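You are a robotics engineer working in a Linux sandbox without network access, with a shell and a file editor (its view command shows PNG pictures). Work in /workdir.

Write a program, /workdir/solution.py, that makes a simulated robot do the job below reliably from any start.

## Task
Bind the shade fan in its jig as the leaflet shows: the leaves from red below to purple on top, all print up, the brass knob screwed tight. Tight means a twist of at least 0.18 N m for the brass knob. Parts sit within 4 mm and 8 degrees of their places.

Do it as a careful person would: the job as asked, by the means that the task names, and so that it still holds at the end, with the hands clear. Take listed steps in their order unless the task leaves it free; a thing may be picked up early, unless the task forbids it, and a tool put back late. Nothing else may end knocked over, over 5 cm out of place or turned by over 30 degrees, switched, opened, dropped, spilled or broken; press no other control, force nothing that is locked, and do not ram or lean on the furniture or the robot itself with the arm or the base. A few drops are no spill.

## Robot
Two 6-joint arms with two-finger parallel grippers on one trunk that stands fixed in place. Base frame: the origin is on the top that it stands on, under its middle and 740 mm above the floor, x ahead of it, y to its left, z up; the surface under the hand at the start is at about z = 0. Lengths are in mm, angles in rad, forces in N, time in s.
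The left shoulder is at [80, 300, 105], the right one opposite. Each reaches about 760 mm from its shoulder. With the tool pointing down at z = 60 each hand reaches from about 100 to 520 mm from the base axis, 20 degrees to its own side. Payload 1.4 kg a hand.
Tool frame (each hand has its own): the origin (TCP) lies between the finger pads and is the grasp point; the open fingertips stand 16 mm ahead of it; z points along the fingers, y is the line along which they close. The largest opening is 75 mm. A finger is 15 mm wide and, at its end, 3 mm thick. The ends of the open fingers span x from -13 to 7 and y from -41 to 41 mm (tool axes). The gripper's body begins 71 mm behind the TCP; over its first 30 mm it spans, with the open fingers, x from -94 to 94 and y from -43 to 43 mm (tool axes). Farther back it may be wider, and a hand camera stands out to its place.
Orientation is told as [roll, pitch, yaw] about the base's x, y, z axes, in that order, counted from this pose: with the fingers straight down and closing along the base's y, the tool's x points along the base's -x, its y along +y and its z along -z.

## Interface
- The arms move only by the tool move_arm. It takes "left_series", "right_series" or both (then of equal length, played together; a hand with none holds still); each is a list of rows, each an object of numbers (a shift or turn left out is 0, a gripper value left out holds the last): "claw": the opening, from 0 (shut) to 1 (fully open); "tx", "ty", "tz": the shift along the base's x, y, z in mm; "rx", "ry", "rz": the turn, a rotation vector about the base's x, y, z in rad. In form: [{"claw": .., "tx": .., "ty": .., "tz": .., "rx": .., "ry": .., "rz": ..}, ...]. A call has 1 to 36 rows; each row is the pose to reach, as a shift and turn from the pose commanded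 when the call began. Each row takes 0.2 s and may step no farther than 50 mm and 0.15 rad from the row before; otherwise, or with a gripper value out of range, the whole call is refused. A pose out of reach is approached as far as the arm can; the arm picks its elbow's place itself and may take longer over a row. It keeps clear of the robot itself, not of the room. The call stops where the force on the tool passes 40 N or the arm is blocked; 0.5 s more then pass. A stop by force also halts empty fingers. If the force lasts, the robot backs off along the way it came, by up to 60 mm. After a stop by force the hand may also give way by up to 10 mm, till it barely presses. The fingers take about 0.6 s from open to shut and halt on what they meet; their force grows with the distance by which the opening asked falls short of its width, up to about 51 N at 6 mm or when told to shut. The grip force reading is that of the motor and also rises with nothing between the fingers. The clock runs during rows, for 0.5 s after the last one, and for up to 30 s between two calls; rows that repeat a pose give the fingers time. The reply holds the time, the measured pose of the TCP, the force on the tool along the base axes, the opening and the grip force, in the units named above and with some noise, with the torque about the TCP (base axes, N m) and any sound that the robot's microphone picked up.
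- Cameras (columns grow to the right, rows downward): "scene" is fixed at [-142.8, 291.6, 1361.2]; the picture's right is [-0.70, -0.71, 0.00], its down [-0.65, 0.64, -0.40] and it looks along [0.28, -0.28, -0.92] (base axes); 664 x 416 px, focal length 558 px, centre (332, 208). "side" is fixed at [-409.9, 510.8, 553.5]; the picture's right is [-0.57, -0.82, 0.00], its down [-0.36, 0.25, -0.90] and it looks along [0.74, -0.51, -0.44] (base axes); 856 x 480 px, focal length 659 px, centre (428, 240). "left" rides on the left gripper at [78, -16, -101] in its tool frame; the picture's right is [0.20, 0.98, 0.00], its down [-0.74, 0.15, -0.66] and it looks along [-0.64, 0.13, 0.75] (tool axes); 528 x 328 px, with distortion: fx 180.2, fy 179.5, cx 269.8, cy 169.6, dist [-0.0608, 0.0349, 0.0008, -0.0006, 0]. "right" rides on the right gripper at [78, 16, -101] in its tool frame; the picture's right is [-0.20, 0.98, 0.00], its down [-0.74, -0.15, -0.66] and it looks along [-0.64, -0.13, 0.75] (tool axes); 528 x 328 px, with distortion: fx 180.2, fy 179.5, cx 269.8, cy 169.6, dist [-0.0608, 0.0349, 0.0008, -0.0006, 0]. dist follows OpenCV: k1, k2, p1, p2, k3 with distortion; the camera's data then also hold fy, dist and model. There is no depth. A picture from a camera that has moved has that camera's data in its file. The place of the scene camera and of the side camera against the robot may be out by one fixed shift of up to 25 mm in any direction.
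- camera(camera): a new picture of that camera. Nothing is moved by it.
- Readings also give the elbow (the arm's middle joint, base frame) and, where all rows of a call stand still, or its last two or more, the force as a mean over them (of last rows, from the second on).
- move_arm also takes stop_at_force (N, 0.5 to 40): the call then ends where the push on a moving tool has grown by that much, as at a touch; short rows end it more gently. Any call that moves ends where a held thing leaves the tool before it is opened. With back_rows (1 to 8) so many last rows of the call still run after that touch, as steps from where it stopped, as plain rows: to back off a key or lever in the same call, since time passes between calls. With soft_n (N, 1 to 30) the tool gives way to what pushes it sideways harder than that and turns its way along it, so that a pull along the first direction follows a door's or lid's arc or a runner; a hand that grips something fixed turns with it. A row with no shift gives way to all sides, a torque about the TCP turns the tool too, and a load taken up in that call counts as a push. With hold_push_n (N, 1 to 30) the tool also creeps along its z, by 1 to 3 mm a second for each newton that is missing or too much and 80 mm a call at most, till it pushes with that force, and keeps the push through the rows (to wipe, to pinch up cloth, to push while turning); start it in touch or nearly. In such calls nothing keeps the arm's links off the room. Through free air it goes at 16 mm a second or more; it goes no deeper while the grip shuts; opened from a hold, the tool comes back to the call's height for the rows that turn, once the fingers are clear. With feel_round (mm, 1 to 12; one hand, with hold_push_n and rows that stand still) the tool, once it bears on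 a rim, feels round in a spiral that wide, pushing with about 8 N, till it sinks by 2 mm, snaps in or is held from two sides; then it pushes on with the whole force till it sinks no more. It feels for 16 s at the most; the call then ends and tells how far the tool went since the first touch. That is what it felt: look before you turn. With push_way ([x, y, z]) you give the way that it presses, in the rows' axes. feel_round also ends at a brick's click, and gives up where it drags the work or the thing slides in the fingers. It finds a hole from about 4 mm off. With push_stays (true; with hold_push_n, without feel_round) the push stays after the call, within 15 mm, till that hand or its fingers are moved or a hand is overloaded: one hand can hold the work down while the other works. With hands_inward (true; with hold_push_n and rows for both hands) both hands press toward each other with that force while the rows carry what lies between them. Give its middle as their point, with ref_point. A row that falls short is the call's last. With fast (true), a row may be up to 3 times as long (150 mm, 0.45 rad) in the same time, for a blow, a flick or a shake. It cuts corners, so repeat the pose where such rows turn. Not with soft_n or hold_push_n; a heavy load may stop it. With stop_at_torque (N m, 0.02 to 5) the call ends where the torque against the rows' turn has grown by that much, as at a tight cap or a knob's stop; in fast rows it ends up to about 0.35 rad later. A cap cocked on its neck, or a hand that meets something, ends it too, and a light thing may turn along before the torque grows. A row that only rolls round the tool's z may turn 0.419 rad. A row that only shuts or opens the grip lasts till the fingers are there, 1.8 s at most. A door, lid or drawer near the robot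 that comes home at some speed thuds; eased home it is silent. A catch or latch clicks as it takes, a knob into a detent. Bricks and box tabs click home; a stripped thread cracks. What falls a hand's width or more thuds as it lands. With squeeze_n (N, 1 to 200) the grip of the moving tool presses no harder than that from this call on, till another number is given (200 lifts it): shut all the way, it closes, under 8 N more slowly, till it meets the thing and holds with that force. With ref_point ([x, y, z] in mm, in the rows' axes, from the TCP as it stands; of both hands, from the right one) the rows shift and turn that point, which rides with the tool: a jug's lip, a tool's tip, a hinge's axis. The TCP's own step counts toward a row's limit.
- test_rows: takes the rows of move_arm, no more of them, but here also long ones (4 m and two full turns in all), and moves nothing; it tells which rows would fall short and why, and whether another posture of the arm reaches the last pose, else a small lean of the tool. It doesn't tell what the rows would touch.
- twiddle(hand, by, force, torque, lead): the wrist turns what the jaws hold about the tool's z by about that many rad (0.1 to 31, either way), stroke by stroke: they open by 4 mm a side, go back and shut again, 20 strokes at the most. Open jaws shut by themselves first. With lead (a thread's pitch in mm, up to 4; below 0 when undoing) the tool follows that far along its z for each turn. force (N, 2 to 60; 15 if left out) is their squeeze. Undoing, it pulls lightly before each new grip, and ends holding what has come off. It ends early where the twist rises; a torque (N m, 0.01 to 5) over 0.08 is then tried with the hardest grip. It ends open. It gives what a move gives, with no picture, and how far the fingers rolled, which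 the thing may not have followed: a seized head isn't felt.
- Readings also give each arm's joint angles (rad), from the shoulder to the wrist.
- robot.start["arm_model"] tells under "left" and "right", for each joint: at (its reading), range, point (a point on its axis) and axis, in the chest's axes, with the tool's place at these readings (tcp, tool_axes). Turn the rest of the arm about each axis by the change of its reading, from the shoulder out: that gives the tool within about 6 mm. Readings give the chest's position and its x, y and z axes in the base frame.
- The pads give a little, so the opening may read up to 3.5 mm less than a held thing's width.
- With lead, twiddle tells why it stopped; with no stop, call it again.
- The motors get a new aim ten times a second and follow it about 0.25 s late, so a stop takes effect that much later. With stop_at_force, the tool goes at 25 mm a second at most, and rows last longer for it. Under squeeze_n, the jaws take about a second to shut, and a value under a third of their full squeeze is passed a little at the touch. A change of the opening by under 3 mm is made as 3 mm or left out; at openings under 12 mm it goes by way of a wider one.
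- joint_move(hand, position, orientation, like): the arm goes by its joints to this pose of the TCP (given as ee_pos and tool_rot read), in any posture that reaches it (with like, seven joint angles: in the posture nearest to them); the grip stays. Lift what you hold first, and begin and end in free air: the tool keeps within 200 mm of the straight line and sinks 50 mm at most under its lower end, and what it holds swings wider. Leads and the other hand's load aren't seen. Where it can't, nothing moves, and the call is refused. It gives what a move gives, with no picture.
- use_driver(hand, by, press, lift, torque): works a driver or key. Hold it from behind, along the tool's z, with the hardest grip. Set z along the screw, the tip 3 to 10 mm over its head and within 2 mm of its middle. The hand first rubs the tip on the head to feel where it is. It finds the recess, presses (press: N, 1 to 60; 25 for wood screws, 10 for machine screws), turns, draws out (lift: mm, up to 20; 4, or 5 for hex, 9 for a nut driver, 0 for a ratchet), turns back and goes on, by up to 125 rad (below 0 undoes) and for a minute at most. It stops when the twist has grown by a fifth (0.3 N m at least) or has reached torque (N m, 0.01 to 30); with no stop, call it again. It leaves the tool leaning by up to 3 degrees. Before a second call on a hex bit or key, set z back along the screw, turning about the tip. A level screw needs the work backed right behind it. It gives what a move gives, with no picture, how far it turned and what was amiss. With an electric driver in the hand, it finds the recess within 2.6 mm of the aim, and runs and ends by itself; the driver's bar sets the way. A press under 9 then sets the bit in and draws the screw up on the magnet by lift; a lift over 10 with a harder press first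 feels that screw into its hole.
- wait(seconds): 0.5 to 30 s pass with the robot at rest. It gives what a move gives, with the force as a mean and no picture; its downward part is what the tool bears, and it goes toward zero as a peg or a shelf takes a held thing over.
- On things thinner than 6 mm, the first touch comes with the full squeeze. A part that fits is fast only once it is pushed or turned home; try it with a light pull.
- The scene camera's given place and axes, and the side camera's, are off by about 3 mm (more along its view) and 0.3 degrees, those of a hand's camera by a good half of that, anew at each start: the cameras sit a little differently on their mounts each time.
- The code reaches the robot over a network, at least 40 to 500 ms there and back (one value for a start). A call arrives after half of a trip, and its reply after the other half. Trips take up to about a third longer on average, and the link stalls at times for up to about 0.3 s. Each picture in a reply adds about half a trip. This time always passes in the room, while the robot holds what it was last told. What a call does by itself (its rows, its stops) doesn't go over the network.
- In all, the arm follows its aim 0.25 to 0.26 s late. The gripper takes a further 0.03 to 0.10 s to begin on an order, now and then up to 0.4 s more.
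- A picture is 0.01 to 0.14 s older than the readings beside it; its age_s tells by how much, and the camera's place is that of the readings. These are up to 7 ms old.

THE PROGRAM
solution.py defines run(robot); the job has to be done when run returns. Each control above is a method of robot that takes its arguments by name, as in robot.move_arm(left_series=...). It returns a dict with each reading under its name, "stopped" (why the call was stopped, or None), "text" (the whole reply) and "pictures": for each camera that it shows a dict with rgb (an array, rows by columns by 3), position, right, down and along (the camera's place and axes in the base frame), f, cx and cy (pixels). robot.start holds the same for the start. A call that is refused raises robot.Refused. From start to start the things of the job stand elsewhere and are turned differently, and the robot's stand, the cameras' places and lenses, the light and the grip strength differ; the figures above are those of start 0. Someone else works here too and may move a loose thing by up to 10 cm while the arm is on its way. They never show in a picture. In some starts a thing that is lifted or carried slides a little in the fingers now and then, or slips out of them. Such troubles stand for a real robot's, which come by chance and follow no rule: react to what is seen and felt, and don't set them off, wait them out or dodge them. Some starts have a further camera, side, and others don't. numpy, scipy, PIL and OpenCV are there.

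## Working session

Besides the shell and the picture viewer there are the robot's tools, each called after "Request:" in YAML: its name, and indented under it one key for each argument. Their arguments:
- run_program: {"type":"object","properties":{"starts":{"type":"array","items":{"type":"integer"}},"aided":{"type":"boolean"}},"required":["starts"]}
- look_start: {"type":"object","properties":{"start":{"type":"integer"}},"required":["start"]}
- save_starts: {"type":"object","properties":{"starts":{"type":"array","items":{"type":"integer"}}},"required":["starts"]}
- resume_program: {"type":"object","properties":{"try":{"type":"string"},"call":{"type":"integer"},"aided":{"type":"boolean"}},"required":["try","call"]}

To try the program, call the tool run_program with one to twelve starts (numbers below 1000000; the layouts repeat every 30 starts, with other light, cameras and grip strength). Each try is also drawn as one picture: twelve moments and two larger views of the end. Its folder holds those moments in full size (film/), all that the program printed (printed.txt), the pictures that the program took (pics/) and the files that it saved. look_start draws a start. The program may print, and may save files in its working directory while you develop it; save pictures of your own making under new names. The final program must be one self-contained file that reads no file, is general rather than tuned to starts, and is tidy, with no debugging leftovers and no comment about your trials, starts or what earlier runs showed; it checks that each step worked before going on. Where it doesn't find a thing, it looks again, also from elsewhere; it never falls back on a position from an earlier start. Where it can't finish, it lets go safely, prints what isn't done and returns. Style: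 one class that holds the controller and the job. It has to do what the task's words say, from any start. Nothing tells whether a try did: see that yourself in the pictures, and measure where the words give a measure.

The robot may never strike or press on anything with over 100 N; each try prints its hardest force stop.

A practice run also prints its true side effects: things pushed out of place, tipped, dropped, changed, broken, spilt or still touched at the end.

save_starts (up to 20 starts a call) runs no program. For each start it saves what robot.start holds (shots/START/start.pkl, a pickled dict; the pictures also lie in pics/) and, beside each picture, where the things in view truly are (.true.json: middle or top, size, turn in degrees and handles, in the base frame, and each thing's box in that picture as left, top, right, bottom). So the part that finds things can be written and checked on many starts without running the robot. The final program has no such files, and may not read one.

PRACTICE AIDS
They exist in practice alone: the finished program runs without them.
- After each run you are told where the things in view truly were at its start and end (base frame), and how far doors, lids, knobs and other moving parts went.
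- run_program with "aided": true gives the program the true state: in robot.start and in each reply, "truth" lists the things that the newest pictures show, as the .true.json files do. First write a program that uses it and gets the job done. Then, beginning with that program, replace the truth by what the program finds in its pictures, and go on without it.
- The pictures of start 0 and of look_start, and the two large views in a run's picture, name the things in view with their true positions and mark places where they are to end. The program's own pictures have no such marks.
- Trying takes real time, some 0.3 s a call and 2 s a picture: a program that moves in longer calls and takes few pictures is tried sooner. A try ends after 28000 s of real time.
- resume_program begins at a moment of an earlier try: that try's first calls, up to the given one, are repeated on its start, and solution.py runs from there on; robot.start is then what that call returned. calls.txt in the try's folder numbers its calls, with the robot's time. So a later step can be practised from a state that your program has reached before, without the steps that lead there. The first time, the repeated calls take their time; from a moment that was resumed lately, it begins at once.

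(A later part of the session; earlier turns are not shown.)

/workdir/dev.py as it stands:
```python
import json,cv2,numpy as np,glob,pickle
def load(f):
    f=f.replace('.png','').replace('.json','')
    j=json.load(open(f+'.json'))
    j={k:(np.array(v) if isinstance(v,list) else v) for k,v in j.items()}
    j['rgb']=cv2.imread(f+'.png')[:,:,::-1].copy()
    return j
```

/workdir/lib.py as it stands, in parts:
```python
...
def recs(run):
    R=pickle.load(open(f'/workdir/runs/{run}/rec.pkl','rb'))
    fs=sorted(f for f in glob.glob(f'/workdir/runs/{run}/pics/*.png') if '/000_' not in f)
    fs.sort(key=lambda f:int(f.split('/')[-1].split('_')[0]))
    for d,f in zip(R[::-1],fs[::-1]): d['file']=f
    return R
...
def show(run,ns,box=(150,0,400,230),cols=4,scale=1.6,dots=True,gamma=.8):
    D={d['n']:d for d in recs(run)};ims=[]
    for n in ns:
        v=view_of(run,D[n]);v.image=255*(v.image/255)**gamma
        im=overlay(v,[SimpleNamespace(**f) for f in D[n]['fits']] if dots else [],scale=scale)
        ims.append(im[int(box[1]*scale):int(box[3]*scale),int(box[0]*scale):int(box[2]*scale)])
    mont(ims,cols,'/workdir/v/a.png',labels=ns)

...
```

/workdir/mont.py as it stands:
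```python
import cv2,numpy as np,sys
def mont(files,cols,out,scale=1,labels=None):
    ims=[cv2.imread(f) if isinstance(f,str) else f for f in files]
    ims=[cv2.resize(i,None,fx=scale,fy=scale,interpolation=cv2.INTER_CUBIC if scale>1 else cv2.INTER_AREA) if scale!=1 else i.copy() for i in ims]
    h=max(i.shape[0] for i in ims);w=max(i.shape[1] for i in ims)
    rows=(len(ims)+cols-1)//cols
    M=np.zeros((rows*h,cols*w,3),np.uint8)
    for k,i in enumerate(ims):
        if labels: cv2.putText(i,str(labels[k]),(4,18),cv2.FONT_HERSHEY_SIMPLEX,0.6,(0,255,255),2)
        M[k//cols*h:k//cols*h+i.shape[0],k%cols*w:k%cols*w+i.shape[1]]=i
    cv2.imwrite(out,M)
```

Request:
run_program:
  starts: [15,1,2,3,4,6]
  aided: true

```text
start 15: the program ran to its end; ended at 1434 s after 1195 calls; force stops 0; side effects: none; picture: runs/018_start15/film.png
truly, at the start (base frame, mm): binding jig middle [233.0, 377.0, 32.0], turned -4.0 degrees; back cover middle [448.0, 468.0, 30.0], turned 98.0 degrees; red shade leaf middle [397.0, 657.0, 16.0], turned -86.0 degrees; orange shade leaf middle [314.0, 202.0, 16.0], turned -99.0 degrees; yellow shade leaf middle [168.0, 229.0, 16.0], turned -98.0 degrees; green shade leaf middle [323.0, 651.0, 16.0], turned -84.0 degrees; teal shade leaf middle [176.0, 637.0, 16.0], turned -83.0 degrees; blue shade leaf middle [241.0, 216.0, 16.0], turned -103.0 degrees; purple shade leaf middle [386.0, 189.0, 16.0], turned -101.0 degrees; front cover middle [249.0, 644.0, 16.0], turned -87.0 degrees; brass knob middle [205.0, 498.0, 7.0], turned -115.0 degrees; teal t-shirt middle [429.0, -350.0, 2.0], its own corners (two of the hem, then the upper outer ends) [[660.0, -517.0, 2.0], [660.0, -184.0, 2.0], [314.0, -98.0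, 3.0], [314.0, -602.0, 3.0]], the middle of its top edge [226.0, -350.0, 2.0], 100% lying open; leaf rest middle [286.0, 647.0, 7.0], turned -85.0 degrees; cover rest middle [403.0, 401.0, 7.0], turned -94.0 degrees; dye lot cards box middle [615.0, 35.0, 30.0], turned -90.0 degrees; leaf rest middle [277.0, 209.0, 7.0], turned -100.0 degrees
truly, at the end (base frame, mm): binding jig middle [233.0, 377.0, 32.0], turned -4.0 degrees; back cover middle [234.0, 377.0, 44.0], turned -4.0 degrees; red shade leaf middle [234.0, 377.0, 28.0], turned -4.0 degrees; orange shade leaf middle [234.0, 376.0, 32.0], turned -4.0 degrees; yellow shade leaf middle [233.0, 377.0, 36.0], turned -4.0 degrees; green shade leaf middle [233.0, 377.0, 40.0], turned -5.0 degrees; teal shade leaf middle [233.0, 378.0, 44.0], turned -4.0 degrees; blue shade leaf middle [233.0, 377.0, 47.0], turned -4.0 degrees; purple shade leaf middle [233.0, 377.0, 51.0], turned -4.0 degrees; front cover middle [233.0, 377.0, 55.0], turned -4.0 degrees; brass knob middle [170.0, 382.0, 68.0], turned -170.0 degrees; leaf rest middle [286.0, 647.0, 7.0], turned -85.0 degrees; cover rest middle [402.0, 401.0, 7.0], turned -94.0 degrees; leaf rest middle [277.0, 209.0, 7.0], turned -100.0 degrees
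Not done: knob (the arm stopped: out of reach).
layers 9 wall 2390 cpu 91 ['put back cover', 'put red', 'put green', 'put teal', 'put front cover', 'front cover: the front cover does not lie right']

start 1: the program ran to its end; ended at 308 s after 169 calls; force stops 0; side effects: none; picture: runs/018_start1/film.png
truly, at the start (base frame, mm): binding jig middle [305.0, -120.0, 32.0], turned -90.0 degrees; back cover middle [445.0, -90.0, 32.0], turned -66.0 degrees; red shade leaf middle [406.0, 156.0, 16.0], turned -88.0 degrees; orange shade leaf middle [346.0, -410.0, 16.0], turned -107.0 degrees; yellow shade leaf middle [205.0, -365.0, 16.0], turned -106.0 degrees; green shade leaf middle [332.0, 153.0, 16.0], turned -86.0 degrees; teal shade leaf middle [184.0, 146.0, 16.0], turned -85.0 degrees; blue shade leaf middle [275.0, -388.0, 16.0], turned -111.0 degrees; purple shade leaf middle [416.0, -433.0, 16.0], turned -109.0 degrees; front cover middle [258.0, 150.0, 16.0], turned -89.0 degrees; brass knob middle [393.0, -218.0, 7.0], turned 177.0 degrees; leaf rest middle [310.0, -399.0, 7.0], turned -108.0 degrees; tape cuttings box middle [575.0, 335.0, 35.0], turned -90.0 degrees; leaf rest middle [295.0, 151.0, 7.0], turned -87.0 degrees; cover rest middle [412.0, -90.0, 7.0], turned -93.0 degrees; leaflet middle [609.0, -120.0, 133.0], turned -90.0 degrees
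truly, at the end (base frame, mm): binding jig middle [305.0, -120.0, 32.0], turned -90.0 degrees; back cover middle [305.0, -134.0, 51.0], turned -91.0 degrees; red shade leaf middle [406.0, 156.0, 16.0], turned -88.0 degrees; orange shade leaf middle [346.0, -410.0, 16.0], turned -107.0 degrees; yellow shade leaf middle [205.0, -365.0, 16.0], turned -106.0 degrees; green shade leaf middle [332.0, 153.0, 16.0], turned -86.0 degrees; teal shade leaf middle [184.0, 146.0, 16.0], turned -85.0 degrees; blue shade leaf middle [275.0, -388.0, 16.0], turned -111.0 degrees; purple shade leaf middle [416.0, -433.0, 16.0], turned -109.0 degrees; front cover middle [258.0, 150.0, 16.0], turned -89.0 degrees; brass knob middle [393.0, -218.0, 7.0], turned 177.0 degrees; leaf rest middle [310.0, -399.0, 7.0], turned -108.0 degrees
Not done: back cover, red, orange, yellow, green, teal, blue, purple, front cover, knob (the jig is nowhere to be seen).
layers 0 wall 413 cpu 82 ['back cover: the back cover does not lie right', 'back cover: the jig is not where it was']

start 2: the program ran to its end; ended at 2122 s after 1322 calls; force stops 0; side effects: none; picture: runs/018_start2/film.png
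truly, at the start (base frame, mm): binding jig middle [305.0, -220.0, 32.0], turned -90.0 degrees; back cover middle [475.0, -215.0, 29.0], turned -93.0 degrees; red shade leaf middle [432.0, 29.0, 16.0], turned -90.0 degrees; orange shade leaf middle [302.0, -488.0, 16.0], turned -73.0 degrees; yellow shade leaf middle [159.0, -530.0, 16.0], turned -72.0 degrees; green shade leaf middle [358.0, 28.0, 16.0], turned -88.0 degrees; teal shade leaf middle [210.0, 26.0, 16.0], turned -87.0 degrees; blue shade leaf middle [231.0, -509.0, 16.0], turned -77.0 degrees; purple shade leaf middle [373.0, -468.0, 16.0], turned -75.0 degrees; front cover middle [284.0, 27.0, 16.0], turned -91.0 degrees; brass knob middle [31.0, -157.0, 7.0], turned 154.0 degrees; leaf rest middle [266.0, -499.0, 7.0], turned -74.0 degrees; tape cuttings box middle [575.0, 235.0, 35.0], turned -90.0 degrees; leaf rest middle [321.0, 27.0, 7.0], turned -89.0 degrees
truly, at the end (base frame, mm): binding jig middle [305.0, -220.0, 32.0], turned -90.0 degrees; back cover middle [305.0, -219.0, 44.0], turned -89.0 degrees; red shade leaf middle [305.0, -219.0, 28.0], turned -89.0 degrees; orange shade leaf middle [304.0, -220.0, 32.0], turned -90.0 degrees; yellow shade leaf middle [304.0, -220.0, 36.0], turned -90.0 degrees; green shade leaf middle [304.0, -219.0, 40.0], turned -89.0 degrees; teal shade leaf middle [304.0, -220.0, 44.0], turned -89.0 degrees; blue shade leaf middle [304.0, -220.0, 47.0], turned -90.0 degrees; purple shade leaf middle [304.0, -220.0, 51.0], turned -90.0 degrees; front cover middle [304.0, -220.0, 55.0], turned -90.0 degrees; brass knob middle [31.0, -157.0, 7.0], turned 154.0 degrees; leaf rest middle [266.0, -499.0, 7.0], turned -74.0 degrees
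Not done: knob (the knob cannot be taken like this).
layers 9 wall 2866 cpu 156 ['back cover: the jig is not where it was', 'put back cover', 'back cover: the arm stopped: stopped in row 6 (right hand): th', 'back cover: the jig is not where it was', 'put back cover', 'front cover: the front cover does not lie right']

start 3: the program ran to its end; ended at 4360 s after 3345 calls; force stops 1, the hardest at 42 N; side effects: none; picture: runs/018_start3/film.png
truly, at the start (base frame, mm): binding jig middle [229.0, -180.0, 32.0], turned 159.0 degrees; back cover middle [448.0, -237.0, 29.0], turned -112.0 degrees; red shade leaf middle [415.0, 33.0, 16.0], turned -83.0 degrees; orange shade leaf middle [349.0, -389.0, 16.0], turned -93.0 degrees; yellow shade leaf middle [202.0, -378.0, 16.0], turned -92.0 degrees; green shade leaf middle [342.0, 23.0, 16.0], turned -81.0 degrees; teal shade leaf middle [195.0, 3.0, 16.0], turned -80.0 degrees; blue shade leaf middle [275.0, -383.0, 16.0], turned -97.0 degrees; purple shade leaf middle [423.0, -395.0, 16.0], turned -95.0 degrees; front cover middle [268.0, 13.0, 16.0], turned -84.0 degrees; brass knob middle [256.0, -560.0, 7.0], turned 151.0 degrees; leaf rest middle [312.0, -386.0, 7.0], turned -94.0 degrees; cover rest middle [414.0, -158.0, 7.0], turned -94.0 degrees; tape cuttings box middle [575.0, 235.0, 35.0], turned -90.0 degrees; leaflet middle [619.0, -212.0, 133.0], turned -90.0 degrees; leaf rest middle [305.0, 18.0, 7.0], turned -82.0 degrees
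truly, at the end (base frame, mm): binding jig middle [247.0, -174.0, 32.0], turned 167.0 degrees; back cover middle [262.0, -181.0, 52.0], turned 156.0 degrees; red shade leaf middle [258.0, -190.0, 39.0], turned 158.0 degrees; orange shade leaf middle [259.0, -188.0, 42.0], turned 158.0 degrees; yellow shade leaf middle [260.0, -187.0, 46.0], turned 158.0 degrees; green shade leaf middle [260.0, -185.0, 50.0], turned 159.0 degrees; teal shade leaf middle [259.0, -187.0, 55.0], turned 162.0 degrees; blue shade leaf middle [261.0, -185.0, 58.0], turned 161.0 degrees; purple shade leaf middle [262.0, -184.0, 62.0], turned 162.0 degrees; front cover middle [263.0, -182.0, 65.0], turned 163.0 degrees; brass knob middle [324.0, -198.0, 70.0], turned -104.0 degrees; leaf rest middle [312.0, -386.0, 7.0], turned -94.0 degrees
Not done: knob (the jig is not where it was).
layers 9 wall 15754 cpu 161 ['knob: the arm stopped: stopped in row 16 (right hand): t', 'knob: the knob does not go onto the post', 'put knob', 'knob: the knob does not go onto the post', 'put knob', 'knob: the fingers missed the knob']

start 4: the program ran to its end; ended at 1362 s after 851 calls; force stops 0; side effects: none; picture: runs/018_start4/film.png
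truly, at the start (base frame, mm): binding jig middle [305.0, -120.0, 32.0], turned -90.0 degrees; back cover middle [451.0, -87.0, 35.0], turned -100.0 degrees; red shade leaf middle [387.0, 124.0, 16.0], turned -81.0 degrees; orange shade leaf middle [363.0, -391.0, 16.0], turned -104.0 degrees; yellow shade leaf middle [220.0, -352.0, 16.0], turned -103.0 degrees; green shade leaf middle [314.0, 111.0, 16.0], turned -79.0 degrees; teal shade leaf middle [168.0, 86.0, 16.0], turned -78.0 degrees; blue shade leaf middle [292.0, -372.0, 16.0], turned -108.0 degrees; purple shade leaf middle [435.0, -411.0, 16.0], turned -106.0 degrees; front cover middle [241.0, 99.0, 16.0], turned -82.0 degrees; brass knob middle [101.0, -86.0, 7.0], turned -74.0 degrees; leaf rest middle [327.0, -381.0, 7.0], turned -105.0 degrees; tape cuttings box middle [575.0, 335.0, 35.0], turned -90.0 degrees; cover rest middle [418.0, -84.0, 7.0], turned -82.0 degrees; leaf rest middle [278.0, 105.0, 7.0], turned -80.0 degrees; leaflet middle [608.0, -112.0, 133.0], turned -88.0 degrees
truly, at the end (base frame, mm): binding jig middle [305.0, -120.0, 32.0], turned -90.0 degrees; back cover middle [304.0, -120.0, 44.0], turned -90.0 degrees; red shade leaf middle [305.0, -120.0, 28.0], turned -90.0 degrees; orange shade leaf middle [305.0, -121.0, 32.0], turned -91.0 degrees; yellow shade leaf middle [304.0, -121.0, 36.0], turned -90.0 degrees; green shade leaf middle [304.0, -121.0, 40.0], turned -90.0 degrees; teal shade leaf middle [305.0, -120.0, 44.0], turned -90.0 degrees; blue shade leaf middle [304.0, -121.0, 48.0], turned -90.0 degrees; purple shade leaf middle [305.0, -120.0, 52.0], turned -90.0 degrees; front cover middle [305.0, -121.0, 56.0], turned -90.0 degrees; brass knob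 middle [305.0, -56.0, 64.0], turned -23.0 degrees; leaf rest middle [327.0, -381.0, 7.0], turned -105.0 degrees
layers 9 wall 2476 cpu 49 ['back cover: the jig is not where it was', 'put back cover', 'knob: the arm stopped: stopped in row 20 (right hand): t', 'knob: the arm stopped: stopped in row 20 (right hand): t', 'knob: the arm stopped: stopped in row 17 (right hand): t', 'knob: the arm stopped: stopped in row 20 (right hand): t']

start 6: the program ran to its end; ended at 738 s after 388 calls; force stops 0; side effects: none; picture: runs/018_start6/film.png
truly, at the start (base frame, mm): binding jig middle [305.0, -120.0, 32.0], turned -90.0 degrees; back cover middle [466.0, -165.0, 22.0], turned 89.0 degrees; red shade leaf middle [373.0, 107.0, 16.0], turned -93.0 degrees; orange shade leaf middle [341.0, -393.0, 16.0], turned -71.0 degrees; yellow shade leaf middle [200.0, -438.0, 16.0], turned -70.0 degrees; green shade leaf middle [299.0, 110.0, 16.0], turned -91.0 degrees; teal shade leaf middle [151.0, 115.0, 16.0], turned -90.0 degrees; blue shade leaf middle [271.0, -416.0, 16.0], turned -75.0 degrees; purple shade leaf middle [412.0, -370.0, 16.0], turned -73.0 degrees; front cover middle [225.0, 113.0, 16.0], turned -94.0 degrees; brass knob middle [103.0, -100.0, 7.0], turned -116.0 degrees; leaf rest middle [306.0, -404.0, 7.0], turned -72.0 degrees; tape cuttings box middle [575.0, 335.0, 35.0], turned -90.0 degrees; cover rest middle [410.0, -120.0, 7.0], turned -90.0 degrees; leaf rest middle [262.0, 111.0, 7.0], turned -92.0 degrees; leaflet middle [614.0, -123.0, 133.0], turned -88.0 degrees
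truly, at the end (base frame, mm): binding jig middle [305.0, -120.0, 32.0], turned -90.0 degrees; back cover middle [305.0, -121.0, 44.0], turned -90.0 degrees; red shade leaf middle [305.0, -121.0, 28.0], turned -90.0 degrees; orange shade leaf middle [200.0, -233.0, 2.0], turned 98.0 degrees; yellow shade leaf middle [200.0, -438.0, 16.0], turned -70.0 degrees; green shade leaf middle [299.0, 110.0, 16.0], turned -91.0 degrees; teal shade leaf middle [151.0, 115.0, 16.0], turned -90.0 degrees; blue shade leaf middle [271.0, -416.0, 16.0], turned -75.0 degrees; purple shade leaf middle [412.0, -370.0, 16.0], turned -73.0 degrees; front cover middle [225.0, 113.0, 16.0], turned -94.0 degrees; brass knob middle [103.0, -100.0, 7.0], turned -116.0 degrees; leaf rest middle [306.0, -404.0, 7.0], turned -72.0 degrees
Not done: orange, yellow, green, teal, blue, purple, front cover, knob (the jig is not where it was).
layers 2 wall 936 cpu 41 ['put orange', 'orange: the jig is not where it was', 'orange: the jig is not where it was', 'orange: the jig is not where it was', 'orange: the jig is not where it was', 'orange: the jig is not where it was']
```

```bash
cd /workdir
for s in 15 1 2 3 4 6; do echo == $s; grep -E "TROUBLE|TIGHTEN|PUT|STOPPED" runs/018_start$s/log.txt | cut -c1-190 | head -12; done
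```

```text
== 15
28 64 PUT back cover [220.  60.   0.   0.   0. 135.]
88 170 PUT red [200.  60.   0.   0.   0.  30.]
227 344 PUT green [ 200.   60.    0.    0.    0. -150.]
292 430 PUT teal [ 200.   60.    0.    0.    0. -150.]
438 618 PUT front cover [ 200.   60.    0.    0.    0. -150.]
507 717 TROUBLE front cover RuntimeError('the front cover does not lie right') @ ['check_plate', 'check_plate']
532 742 TROUBLE front cover RuntimeError('the fingers missed the front cover') @ ['take', 'take']
707 961 TROUBLE knob RuntimeError('the knob is not on the post') @ ['screw_knob', 'knob_gap', 'knob_gap']
735 982 TROUBLE knob RuntimeError('the arm stopped: out of reach') @ ['screw_knob', 'move', 'play']
763 1009 TROUBLE knob RuntimeError('the arm stopped: out of reach') @ ['screw_knob', 'move', 'play']
788 1033 TROUBLE knob RuntimeError('the arm stopped: out of reach') @ ['screw_knob', 'survey_stroke', 'survey_stroke', 'go', 'move', 'play']
813 1058 TROUBLE knob RuntimeError('the arm stopped: out of reach') @ ['screw_knob', 'survey_stroke', 'survey_stroke', 'go', 'move', 'play']
== 1
58 97 TROUBLE back cover RuntimeError('the back cover does not lie right') @ ['check_plate', 'check_plate']
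71 111 TROUBLE back cover RuntimeError('the jig is not where it was') @ ['survey', 'survey', 'refind']
== 2
40 93 TROUBLE back cover RuntimeError('the jig is not where it was') @ ['seat_cover', 'watch', 'watch', 'refind']
46 106 TROUBLE recover RuntimeError('the back cover lies askew in the fingers')
56 128 PUT back cover [ 420. -620.    0.    0.    0. -135.]
80 171 STOPPED move_arm stopped in row 6 (right hand): the held thing left the tool; the commanded pose is now the measured one
80 175 TROUBLE back cover RuntimeError('the arm stopped: stopped in row 6 (right hand): the held thing left the tool; the commanded pose is now the measured one') @ ['seat_cover', 'approach'
121 248 TROUBLE back cover RuntimeError('the jig is not where it was') @ ['seat_cover', 'watch', 'watch', 'refind']
131 268 PUT back cover [ 300. -640.    0.    0.    0. -165.]
497 888 TROUBLE front cover RuntimeError('the front cover does not lie right') @ ['check_plate', 'check_plate']
636 1000 TROUBLE knob RuntimeError('the knob is out of reach') @ ['plan', 'plan']
731 1109 TROUBLE knob RuntimeError('the knob cannot be taken like this') @ ['take', 'take']
775 1147 TROUBLE knob RuntimeError('the knob is out of reach') @ ['plan', 'plan']
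879 1241 TROUBLE knob RuntimeError('the knob cannot be taken like this') @ ['take', 'take']
== 3
540 817 STOPPED move_arm stopped in row 16 (right hand): the held thing left the tool; the commanded pose is now the measured one
540 821 TROUBLE knob RuntimeError('the arm stopped: stopped in row 16 (right hand): the held thing left the tool; the commanded pose is now the measured one') @ ['screw_knob', 'move', 'play'
887 1263 TROUBLE knob RuntimeError('the knob does not go onto the post') @ ['start_knob', 'thread', 'thread']
897 1276 PUT knob [ 340. -120.    0.    0.    0.  -60.]
1339 1866 TROUBLE knob RuntimeError('the knob does not go onto the post') @ ['start_knob', 'thread', 'thread']
1349 1879 PUT knob [ 340. -120.    0.    0.    0. -165.]
1393 1928 TROUBLE knob RuntimeError('the fingers missed the knob') @ ['take', 'take']
1460 1998 TROUBLE knob RuntimeError('the jig is not where it was') @ ['start_knob', 'thread', 'thread', 'touch', 'touch', 'align', 'watch', 'watch', 'refind']
1470 2012 PUT knob [120. 100.   0.   0.   0. -15.]
1519 2079 TROUBLE knob RuntimeError('the fingers missed the knob') @ ['take', 'take']
1574 2157 TROUBLE knob RuntimeError('the jig is not where it was') @ ['start_knob', 'thread', 'thread', 'approach', 'watch', 'watch', 'refind']
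1584 2170 PUT knob [ 340. -120.    0.    0.    0.  165.]
== 4
43 86 TROUBLE back cover RuntimeError('the jig is not where it was') @ ['seat_cover', 'watch', 'watch', 'refind']
53 103 PUT back cover [ 140. -540.    0.    0.    0. -165.]
668 1107 STOPPED move_arm stopped in row 20 (right hand): the held thing left the tool; the commanded pose is now the measured one
668 1113 TROUBLE knob RuntimeError('the arm stopped: stopped in row 20 (right hand): the held thing left the tool; the commanded pose is now the measured one') @ ['screw_knob', 'move', 'play
703 1148 STOPPED move_arm stopped in row 20 (right hand): the held thing left the tool; the commanded pose is now the measured one
703 1153 TROUBLE knob RuntimeError('the arm stopped: stopped in row 20 (right hand): the held thing left the tool; the commanded pose is now the measured one') @ ['screw_knob', 'move', 'play
744 1204 STOPPED move_arm stopped in row 17 (right hand): the held thing left the tool; the commanded pose is now the measured one
744 1208 TROUBLE knob RuntimeError('the arm stopped: stopped in row 17 (right hand): the held thing left the tool; the commanded pose is now the measured one') @ ['screw_knob', 'move', 'play
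779 1240 STOPPED move_arm stopped in row 20 (right hand): the held thing left the tool; the commanded pose is now the measured one
779 1246 TROUBLE knob RuntimeError('the arm stopped: stopped in row 20 (right hand): the held thing left the tool; the commanded pose is now the measured one') @ ['screw_knob', 'move', 'play
832 1330 STOPPED move_arm stopped in row 3 (right hand): the torque grew by the amount asked; the commanded pose is now the measured one
844 1347 TIGHTEN True 0.34 26.20 0.19 [0.0, 0.0, -0.02] [-0.12, 0.07, 0.34]
== 6
104 227 PUT orange [ 200. -220.    0.    0.    0.  105.]
113 246 TROUBLE orange RuntimeError('the jig is not where it was') @ ['survey', 'survey', 'find_top', 'refind']
128 273 TROUBLE orange RuntimeError('the jig is not where it was') @ ['survey', 'survey', 'find_top', 'refind']
143 299 TROUBLE orange RuntimeError('the jig is not where it was') @ ['survey', 'survey', 'find_top', 'refind']
158 326 TROUBLE orange RuntimeError('the jig is not where it was') @ ['survey', 'survey', 'find_top', 'refind']
173 352 TROUBLE orange RuntimeError('the jig is not where it was') @ ['survey', 'survey', 'find_top', 'refind']
188 379 TROUBLE orange RuntimeError('the jig is not where it was') @ ['survey', 'survey', 'find_top', 'refind']
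203 405 TROUBLE orange RuntimeError('the jig is not where it was') @ ['survey', 'survey', 'find_top', 'refind']
218 432 TROUBLE orange RuntimeError('the jig is not where it was') @ ['survey', 'survey', 'find_top', 'refind']
233 458 TROUBLE orange RuntimeError('the jig is not where it was') @ ['survey', 'survey', 'find_top', 'refind']
248 485 TROUBLE orange RuntimeError('the jig is not where it was') @ ['survey', 'survey', 'find_top', 'refind']
263 511 TROUBLE orange RuntimeError('the jig is not where it was') @ ['survey', 'survey', 'find_top', 'refind']
```

```bash
cd /workdir && cut -c1-200 runs/018_start1/log.txt | awk '$1>=30 && $1<=60' | head -60
```

```text
32 64       fit back cover [451.6 -90.4   7.7   1.3   5.7 -63.4] d [-0.4  0.3  0.5 -0.3  0.2 -0.1] 102 0.87 0.77
34 69   DIP 7 [-0.4, -0.6, 0.9]
37 73       fit back cover [ 421.6  -37.4  134.5 -175.8   15.9  -61. ] d [-1.8 -1.4 -2.3 -0.3  0.1 -1.4] 60 0.85 0.86
37 73 TOOK back cover 4.40 [0.2 1.4 0.9 0.4 0.  1.1]
39 76       fit back cover [312.1 -59.3 132.4 176.7   8.6 -88.4] d [-0.  -0.   0.   0.  -0.  -0.1] 21 0.62 0.63
39 76       fit back cover [313.  -72.8 132.4 176.6   8.2 -88.5] d [ 1.4 -0.5 -2.  -0.1  0.3 -0. ] 6 0.53 0.55
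39 76       fit back cover [311.4 -46.8 133.3 176.3   9.6 -88.3] d [-0.5  0.3  1.  -0.4 -1.  -0.3] 31 0.70 0.71
41 76       fit back cover [310.7 -68.4 111.4 176.7   6.8 -89.2] d [ 0.1 -0.3  1.  -0.1  0.7  0.2] 34 0.72 0.72
41 76       fit jig [ 311.5 -127.8   -0.3   -2.7   -1.4  -87.1] d [ 0.6 -0.1 -0.1 -0.  -0.   0. ] 34 0.87 0.93
41 76   watch back cover [-5.6 -2.4 10.9] [-5.6 -2.5 78.6 -1.2 -0.6 -0.1] held [ -50.4   -1.7   36.  -179.3    9.6   -1.2] [1.9, 1.6, 0.9] 
43 79       fit back cover [311.9 -74.  104.6 177.6   7.5 -89.1] d [-0.  -0.2  0.5 -0.1  0.4  0.2] 44 0.78 0.78
43 79       fit jig [ 310.8 -127.    -0.1   -2.7   -1.4  -87.1] d [-0.8 -0.8  0.1  0.   0.   0.1] 39 0.83 0.66
43 79   watch back cover [0.5 0.5 2.9] [ 0.5  0.1 70.7 -0.5 -0.6 -0.3] held [ -50.3   -2.    36.5 -179.2   10.1   -1. ] [-0.5, 0.6, -1.3] 
45 82       fit back cover [308.6 -72.4  77.4 178.1   8.8 -88.2] d [-0.3 -0.  -0.1 -0.1  0.1 -0. ] 49 0.81 0.81
45 82       fit jig [ 311.  -125.7    0.3   -2.6   -1.4  -87.2] d [-1.3  0.3  0.5  0.   0.  -0.1] 60 0.76 0.77
45 82   watch back cover [ -1.3  -1.5 -25.1] [-1.3 -1.  41.8 -0.   0.1  0.4] held [ -50.    -2.    36.3 -179.1   10.1   -1. ] [-0.5, -0.6, -0.3] 
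47 85       fit back cover [309.3 -72.7  77.5 178.2   8.7 -88.4] d [-0.1 -0.   0.1 -0.   0.1 -0. ] 53 0.84 0.84
47 85       fit jig [ 311.1 -126.4    0.6   -2.5   -1.3  -87.3] d [ 0.7  0.1  0.4  0.1  0.1 -0.1] 56 0.75 0.64
47 85   watch back cover [ -1.9  -1.  -25.3] [-1.9 -0.6 41.7 -0.1 -0.1  0.3] held [ -49.9   -2.    36.4 -179.1   10.2   -1. ] [-0.3, -0.3, -0.4] 
49 88       fit back cover [309.4 -73.7  77.4 178.4   8.7 -88.8] d [-0.1 -0.1  0.1 -0.   0.3  0. ] 53 0.83 0.84
49 88       fit jig [ 310.9 -127.     0.8   -2.5   -1.3  -87.4] d [ 0.6 -0.2  0.1  0.1  0.1 -0.1] 60 0.77 0.73
49 88   watch back cover [ -1.6  -0.5 -25.7] [-1.6 -0.4 41.5 -0.  -0.2  0. ] held [ -49.8   -2.1   36.4 -179.1   10.5   -1. ] [0.6, -0.2, -0.3] 
51 91       fit back cover [308.7 -74.5  77.7 178.4   9.5 -88.6] d [-0.1  0.  -0.  -0.  -0.2 -0.2] 54 0.84 0.84
51 91       fit jig [ 310.7 -126.8    0.8   -2.5   -1.2  -87.4] d [-0.3 -0.3  0.   0.   0.  -0. ] 60 0.77 0.77
51 91   watch back cover [ -1.1  -0.9 -25.4] [-1.1 -0.6 41.4 -0.1  0.2  0.3] held [ -49.7   -2.1   36.4 -179.1   10.3   -1.2] [0.7, 1.3, 0.1] 
56 96       fit jig [ 310.6 -127.2    2.8   -1.5   -2.1  -86.8] d [ 0.4 -0.2  2.   1.  -0.8  0.5] 95 0.80 0.83
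56 96       fit back cover [ 312.2 -131.3   27.5   -1.6   -4.3  -87.2] d [ 5.1  0.8  2.5 -0.2 -2.3 -0.4] 20 0.57 0.41
58 97       fit jig [ 311.2 -129.     3.7   -0.8   -2.4  -87. ] d [ 1.9  0.5  0.8  0.7 -0.3 -0.2] 99 0.82 0.84
58 97       fit back cover [ 312.6 -133.3   27.3   -2.5   -2.9  -87.1] d [ 5.3  0.9  1.4 -1.7 -0.5 -0.1] 27 0.60 0.51
58 97 CHECK back cover [ 5.3  0.9 23.4 -1.7 -0.5 -0.1] TRUE [305.0, -134.0, 51.0] -91.0 tilt 5 z [22.0, 80.0]
58 97 TROUBLE back cover RuntimeError('the back cover does not lie right') @ ['check_plate', 'check_plate']
```

```bash
cd /workdir && cut -c1-200 runs/018_start2/log.txt | awk '($1>=30 && $1<=41)' | head -30;  cut -c1-200 runs/018_start4/log.txt | awk '($1>=33 && $1<=43)' | head -30; cut -c1-200 runs/018_start6/log.txt | awk '($1>=104 && $1<=113)' | head -30
```

```text
30 71       fit back cover [ 302.2 -153.8  118.1  173.1   38.3 -109. ] d [-1.2  0.8  0.1 -0.3 -0.5 -0.3] 23 0.60 0.40
30 71       fit back cover [ 301.6 -170.2  113.5  179.4   39.6 -105.5] d [ 2.  -3.3 -6.3  3.8 -1.5 -3.2] 29 0.62 0.56
30 71       fit back cover [ 302.3 -143.2  120.7  169.8   37.3 -111. ] d [ 1.2  3.7  4.6 -2.5  0.2  1.4] 25 0.61 0.36
30 71       fit back cover [ 302.9 -153.8  119.7  170.7   37.2 -110.8] d [-0.9  0.3 -1.3 -1.9 -8.3  1.3] 19 0.59 0.38
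30 71       fit back cover [ 303.9 -165.9  113.9  175.5   34.  -109.5] d [-0.2 -4.3 -4.   2.3 -4.9  0.6] -9 0.46 0.42
30 71       fit back cover [ 306.1 -144.4  128.7  175.2   32.6 -107.4] d [-2.1  0.6 -2.5  0.9 -3.3 -1. ] -49 0.25 0.47
30 71       fit back cover [ 301.3 -154.4  116.4  176.3   39.6 -106.8] d [-0.7  1.4  1.1  1.1  6.9 -2.1] 24 0.61 0.41
30 71       fit back cover [ 301.2 -170.8  113.4  179.9   40.2 -104.8] d [ 0.2 -3.1 -6.9  3.3  6.4 -3.7] 30 0.63 0.57
30 71       fit back cover [ 301.9 -144.1  120.6  170.5   38.1 -110.2] d [ 1.3  3.9  3.8 -2.1  8.1  0.7] 26 0.61 0.36
30 71       fit back cover [ 301.5 -152.8  117.3  175.2   21.9 -107. ] d [ 1.   1.7  1.3  0.8 -1.2 -0.3] -63 0.24 0.36
30 71       fit back cover [ 305.8 -162.5  115.3  172.6   26.8 -113.9] d [-2.3 -5.2 -3.9  0.7 -6.8  5.4] -12 0.45 0.42
30 71       fit back cover [ 307.9 -143.5  131.5  177.3   24.8 -104.2] d [-2.6 -0.7 -5.   2.  -3.9 -3.1] -51 0.25 0.47
30 71       fit back cover [ 301.  -157.3  116.4  173.8   53.5 -107. ] d [-0.3  0.9 -1.1 -1.7  1.6 -3.2] -54 0.26 0.31
30 71       fit back cover [ 302.2 -165.5  108.2  176.2   54.  -104.9] d [-1.  -3.1  0.7 -1.   1.2 -4.4] -63 0.24 0.30
30 71       fit back cover [ 306.6 -148.6  120.8  168.3   50.2 -115.5] d [ 1.7 -1.8  0.8 -0.1  4.2  2.5] -38 0.31 0.47
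30 71       fit back cover [ 302.5 -151.   117.4  173.5    9.1 -107.6] d [ 0.5  1.2  1.9 -0.9  0.   1.6] -58 0.27 0.40
30 71       fit back cover [ 301.9 -157.8  119.3  173.9   12.8 -106.3] d [-3.7  0.2 -7.  -0.7 -3.6 -0.1] -67 0.22 0.34
30 71       fit back cover [ 306.1 -140.5  133.3  178.6   14.7 -100.9] d [-2.5  1.9 -6.3  3.2 -5.  -5.4] -9 0.46 0.76
30 71       fit back cover [ 302.9 -156.3  114.9  165.4   66.6 -118. ] d [-1.6 -0.8  1.  -0.7 -0.6  0.2] -50 0.25 0.37
30 71       fit back cover [ 299.4 -165.7  106.   179.9   65.6 -102.1] d [ 0.  -0.7  1.1 -0.8  1.  -6.1] -72 0.21 0.27
30 71       fit back cover [ 302.5 -148.7  121.5  166.9   65.  -116.7] d [ 0.2  2.1 -0.6 -0.4  1.   0. ] -60 0.15 0.18
30 71       fit jig [ 301.1 -220.3   -6.3   -3.3    0.   -89.1] d [ 0.2 -0.4 -0.2 -0.  -0.1 -0.1] 26 0.67 0.68
30 71   watch back cover [15.7  1.7 14.4] [15.7  2.1 80.1  5.8  1.1  0.4] held [-81.8  -1.9  42.2 170.9  35.7 -21.9] [0.8, 0.1, 0.0] 
32 76       fit back cover [ 304.4 -136.4  107.8  165.6   33.7 -114. ] d [-2.3  0.7  0.2 -0.8  0.4  0.7] 21 0.59 0.52
32 76       fit back cover [ 302.3 -149.4  104.3  171.4   35.7 -110.7] d [-1.7 -1.5 -4.7  3.1 -0.9 -2.4] -9 0.46 0.39
32 76       fit back cover [ 305.  -129.4  108.2  164.5   32.8 -114.9] d [ 4.   2.   4.  -1.4  1.1  1.6] 21 0.59 0.44
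32 76       fit back cover [ 305.5 -138.9  108.1  164.3   32.3 -115.2] d [ 0.7 -1.  -1.5 -1.8 -7.1  2. ] 21 0.59 0.53
32 76       fit back cover [ 304.1 -147.3  106.2  167.7   33.8 -113.2] d [-2.8 -2.3 -5.6  0.8 -8.1 -0. ] -0 0.50 0.42
32 76       fit back cover [ 309.9 -128.7  113.5  166.6   27.6 -112.4] d [ 0.2 -1.4  0.2 -0.8 -2.   0.7] -73 0.19 0.29
32 76       fit back cover [ 303.5 -138.8  106.8  167.5   34.6 -112.9] d [-1.   0.6 -0.4  0.3  8.3 -0.5] 14 0.56 0.49
33 68       fit back cover [ 299.7  -64.2   99.4  179.6   29.7 -119.5] d [ 0.2 -0.   0.1 -0.  -0.3 -0.2] 48 0.74 0.57
33 68       fit jig [ 307.1 -120.5   -6.2   -0.1    0.4  -89.6] d [ 0.3  0.3 -0.4 -0.1  0.1  0.1] 44 0.66 0.65
33 68   watch back cover [ 1.1 -2.1  4.7] [ 1.1 -1.9 71.8  0.1 -0.   0.2] held [-58.2  -5.   33.6 179.7  29.1 -30.1] [-0.8, -0.2, 0.0] 
35 71       fit back cover [ 301.7  -63.4  100.   179.7   29.7 -119.6] d [-0.   0.   0.1  0.  -0.1 -0. ] 48 0.74 0.58
35 71       fit jig [ 307.1 -120.2   -6.4   -0.1    0.4  -89.4] d [-0.3  0.  -0.2 -0.1  0.1  0.2] 49 0.68 0.61
35 71   watch back cover [0.5 0.2 5.4] [ 0.5  0.1 72.3  0.4  0.1 -0. ] held [-58.1  -5.   33.7 179.6  28.9 -30.2] [-1.1, -0.3, -0.3] 
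37 75       fit back cover [ 299.9  -60.3   75.7 -177.3   23.6 -117.3] d [-0.6  3.6 -1.4  1.6  6.5 -1.8] 41 0.69 0.52
37 75       fit jig [ 307.4 -118.9   -6.2   -0.2    0.5  -89.1] d [-1.3  0.3  0.2 -0.1  0.1  0.3] 25 0.60 0.45
37 75   watch back cover [  2.5  -1.9 -19.8] [ 2.1 -1.2 54.6 -0.  -6.6  0.6] held [-56.6  -1.7  32.  176.6  35.4 -32.7] [-0.5, 0.1, 0.4] 
39 78       fit back cover [ 307.4  -61.9   72.1  178.5   33.5 -116.9] d [-1.1 -0.1 -0.1 -1.   3.2 -3.9] 13 0.56 0.55
39 78       fit back cover [ 303.1  -71.9   63.1  177.7   36.  -120.6] d [ 0.9 -1.7  0.6  0.5  0.5 -0.9] -74 0.19 0.24
39 78       fit back cover [ 310.7  -53.8   73.8  175.9   33.8 -121.1] d [ 3.1  1.1  3.8 -1.   2.8 -0.3] -37 0.33 0.32
39 78       fit back cover [ 308.2  -61.3   72.4  175.7   26.6 -123.2] d [-0.6 -0.4  0.  -0.2  1.2  1.9] 19 0.58 0.35
39 78       fit back cover [ 303.5  -70.2   64.8  175.5   29.7 -125. ] d [-0.1 -1.2  0.1  0.5 -2.   3.3] -66 0.22 0.30
39 78       fit back cover [ 313.9  -54.2   78.6  179.3   26.4 -118.1] d [ 0.4 -1.6  0.5  1.   1.7 -2.7] -70 0.16 0.31
39 78       fit back cover [ 308.   -64.    71.5  179.9   37.8 -115.8] d [-0.9 -1.7 -0.6 -0.9  7.5 -4.8] -40 0.31 0.46
39 78       fit back cover [ 302.   -70.9   67.5  173.5   47.3 -125.1] d [-3.6 -0.1 -2.2 -0.7 -2.4  1.6] -55 0.24 0.38
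39 78       fit back cover [ 311.1  -54.8   76.8  176.7   43.3 -120.5] d [ 0.5  0.5  0.7 -0.8  1.9 -1.3] -70 0.15 0.21
39 78       fit back cover [ 308.4  -60.9   72.2  175.7   26.  -123.8] d [ 0.4 -0.4  0.3 -0.3 -6.8  2.6] 18 0.57 0.34
39 78       fit back cover [ 303.3  -67.3   68.9  177.7   21.  -119.1] d [-2.4  0.6 -2.7  0.1 -1.6 -1.5] -68 0.22 0.31
39 78       fit back cover [ 313.5  -52.    81.8  177.5   16.8 -119.6] d [-1.  -0.  -1.8  0.   2.6 -0.9] -53 0.24 0.33
39 78       fit back cover [ 306.6  -64.4   69.9  176.4   53.  -121.8] d [-0.4 -0.7 -0.2 -0.3  0.7 -0.9] -68 0.15 0.33
39 78       fit back cover [ 301.6  -71.4   63.8  172.4   53.7 -127.2] d [-1.8 -0.1  0.2  0.  -0.3  2.2] -59 0.22 0.37
39 78       fit back cover [ 311.7  -56.    77.9  176.6   53.2 -121.6] d [-1.2 -0.6 -0.5 -0.3  0.5 -1. ] -73 0.13 0.24
39 78       fit back cover [ 308.   -59.8   69.5  177.3    5.9 -120. ] d [1.7 0.3 3.4 0.1 2.  0.1] -64 0.25 0.36
39 78       fit back cover [ 304.3  -65.6   70.6  176.8    9.6 -120.6] d [-2.1  0.7 -4.4 -0.4 -1.7  0.5] -64 0.24 0.35
39 78       fit back cover [ 313.9  -50.8   79.9  177.9    9.1 -119.1] d [ 0.1  0.2  0.3  0.5 -1.1 -1. ] -74 0.18 0.27
39 78       fit back cover [ 305.6  -64.9   68.5  172.8   65.4 -126.4] d [-0.5 -0.2 -0.1  0.  -0.4  0.3] -70 0.13 0.26
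39 78       fit back cover [ 299.9  -73.3   60.2  175.7   63.7 -123.6] d [ 0.7  0.3 -0.1  0.5  1.4 -0.7] -66 0.19 0.29
39 78       fit back cover [ 309.7  -56.4   74.1  170.2   64.3 -129.4] d [1.  0.8 0.3 0.2 0.6 1.7] -75 0.11 0.18
104 227 PUT orange [ 200. -220.    0.    0.    0.  105.]
104 227 BEGIN orange
107 234       fit orange [ 202.5 -236.5   -4.1    2.5    0.2  105.2] d [-16.6   1.8  -4.1   2.5   0.2   0.2] 215 0.91 1.00
107 234       fit orange [ 202.5 -236.5   -4.1    2.9    0.2  105.2] d [-0.   0.  -0.   0.4  0.  -0. ] 215 0.91 1.00
107 234 LOCATED orange right [ 202.5 -236.5   -4.1    2.9    0.2  105.2] TRUE [200.0, -233.0, 2.0] 98.0 tilt 0 z [0.0, 4.0]
109 234 PLAN orange right [  2.   0.  11. 180.   0.  -0.] True
111 243       fit jig [ 308.5 -121.4    3.5   -3.8    1.5  -82.1] d [-6.2 -1.2  1.7 -3.7  2.5 13. ] -8 0.49 0.37
111 243       fit jig [ 308.4 -122.1    3.7   -3.9    2.2  -81.9] d [ 0.6 -0.1  0.2 -0.1  0.7  0.3] -5 0.49 0.39
111 243       fit jig [ 310.5 -114.4   -5.6   -0.7   -1.4   97.7] d [13.6 -0.2 -7.3 -0.8 -2.4 12.9] 35 0.56 0.38
111 243       fit jig [ 310.3 -114.3   -4.7    0.5   -1.2   97.7] d [ 0.1  0.2  0.9  1.2  0.2 -0. ] 37 0.56 0.37
111 243       fit jig [ 314.8 -163.6    0.6   -2.7   -3.5  -83.6] d [13.2  9.  -2.  -2.6 -2.5 11.5] -14 0.47 0.31
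111 243       fit jig [ 314.8 -163.7    0.8   -2.8   -3.6  -83.6] d [ 0.1 -0.   0.1 -0.1 -0.1  0. ] -13 0.47 0.32
111 243       fit jig [ 312.9 -139.4   -3.8   -1.3    3.2   96.3] d [10.9 -4.9 -6.  -1.4  2.2 11.4] -37 0.44 0.29
111 243       fit jig [ 312.1 -134.6   -2.9    0.1    3.1   96.3] d [ 4.8  0.3  1.2  1.4 -0.1  0. ] -28 0.45 0.33
111 243       fit jig [ 309.  -114.3   -1.8   -0.6   -0.2  -83. ] d [ 8.5 -1.3 -3.5 -0.5  0.8 12.1] 163 0.77 0.83
111 243       fit jig [ 309.  -114.3   -1.8   -0.6   -0.2  -83. ] d [ 0. -0. -0. -0.  0.  0.] 163 0.77 0.83
111 243       fit jig [ 308.9 -114.3   -1.4    0.3    0.4   97.1] d [-8.6  1.4 -3.1  0.3 -0.6 12.2] 39 0.56 0.38
111 243       fit jig [ 308.9 -114.3   -1.4    0.3    0.4   97.1] d [-0. -0. -0. -0. -0.  0.] 39 0.56 0.38
113 246       fit jig [ 311.5 -112.9   -0.2   -0.4    0.3  -82.9] d [-1.1  2.7  1.6  0.2  0.5  0.1] -70 0.26 0.31
113 246 TROUBLE orange RuntimeError('the jig is not where it was') @ ['survey', 'survey', 'find_top', 'refind']
```

```bash
cd /workdir && python3 -c "
from lib import *
show('018_start1',[37,39,41,43,45,51,56,58],box=(100,0,440,260),cols=4,scale=1.4)
D={d['n']:d for d in recs('018_start1')}
for n in (41,43,45,47,49,51,56): t=D[n]['truth'];print(n,t.get('back cover',{}).get('centre'),t.get('back cover',{}).get('tilt'),t.get('back cover',{}).get('foot_top_z'),t['jig']['centre'])
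"
```

```text
41 [304.0, -126.0, 100.0] 2 [75.0, 125.0] [305.0, -120.0, 32.0]
43 [306.0, -132.0, 93.0] 1 [69.0, 116.0] [305.0, -120.0, 32.0]
45 [304.0, -131.0, 64.0] 0 [41.0, 87.0] [305.0, -120.0, 32.0]
47 [305.0, -131.0, 64.0] 0 [41.0, 87.0] [305.0, -120.0, 32.0]
49 [305.0, -132.0, 64.0] 1 [41.0, 87.0] [305.0, -120.0, 32.0]
51 [304.0, -133.0, 64.0] 1 [40.0, 88.0] [305.0, -120.0, 32.0]
56 [305.0, -134.0, 51.0] 5 [22.0, 80.0] [305.0, -120.0, 32.0]
```

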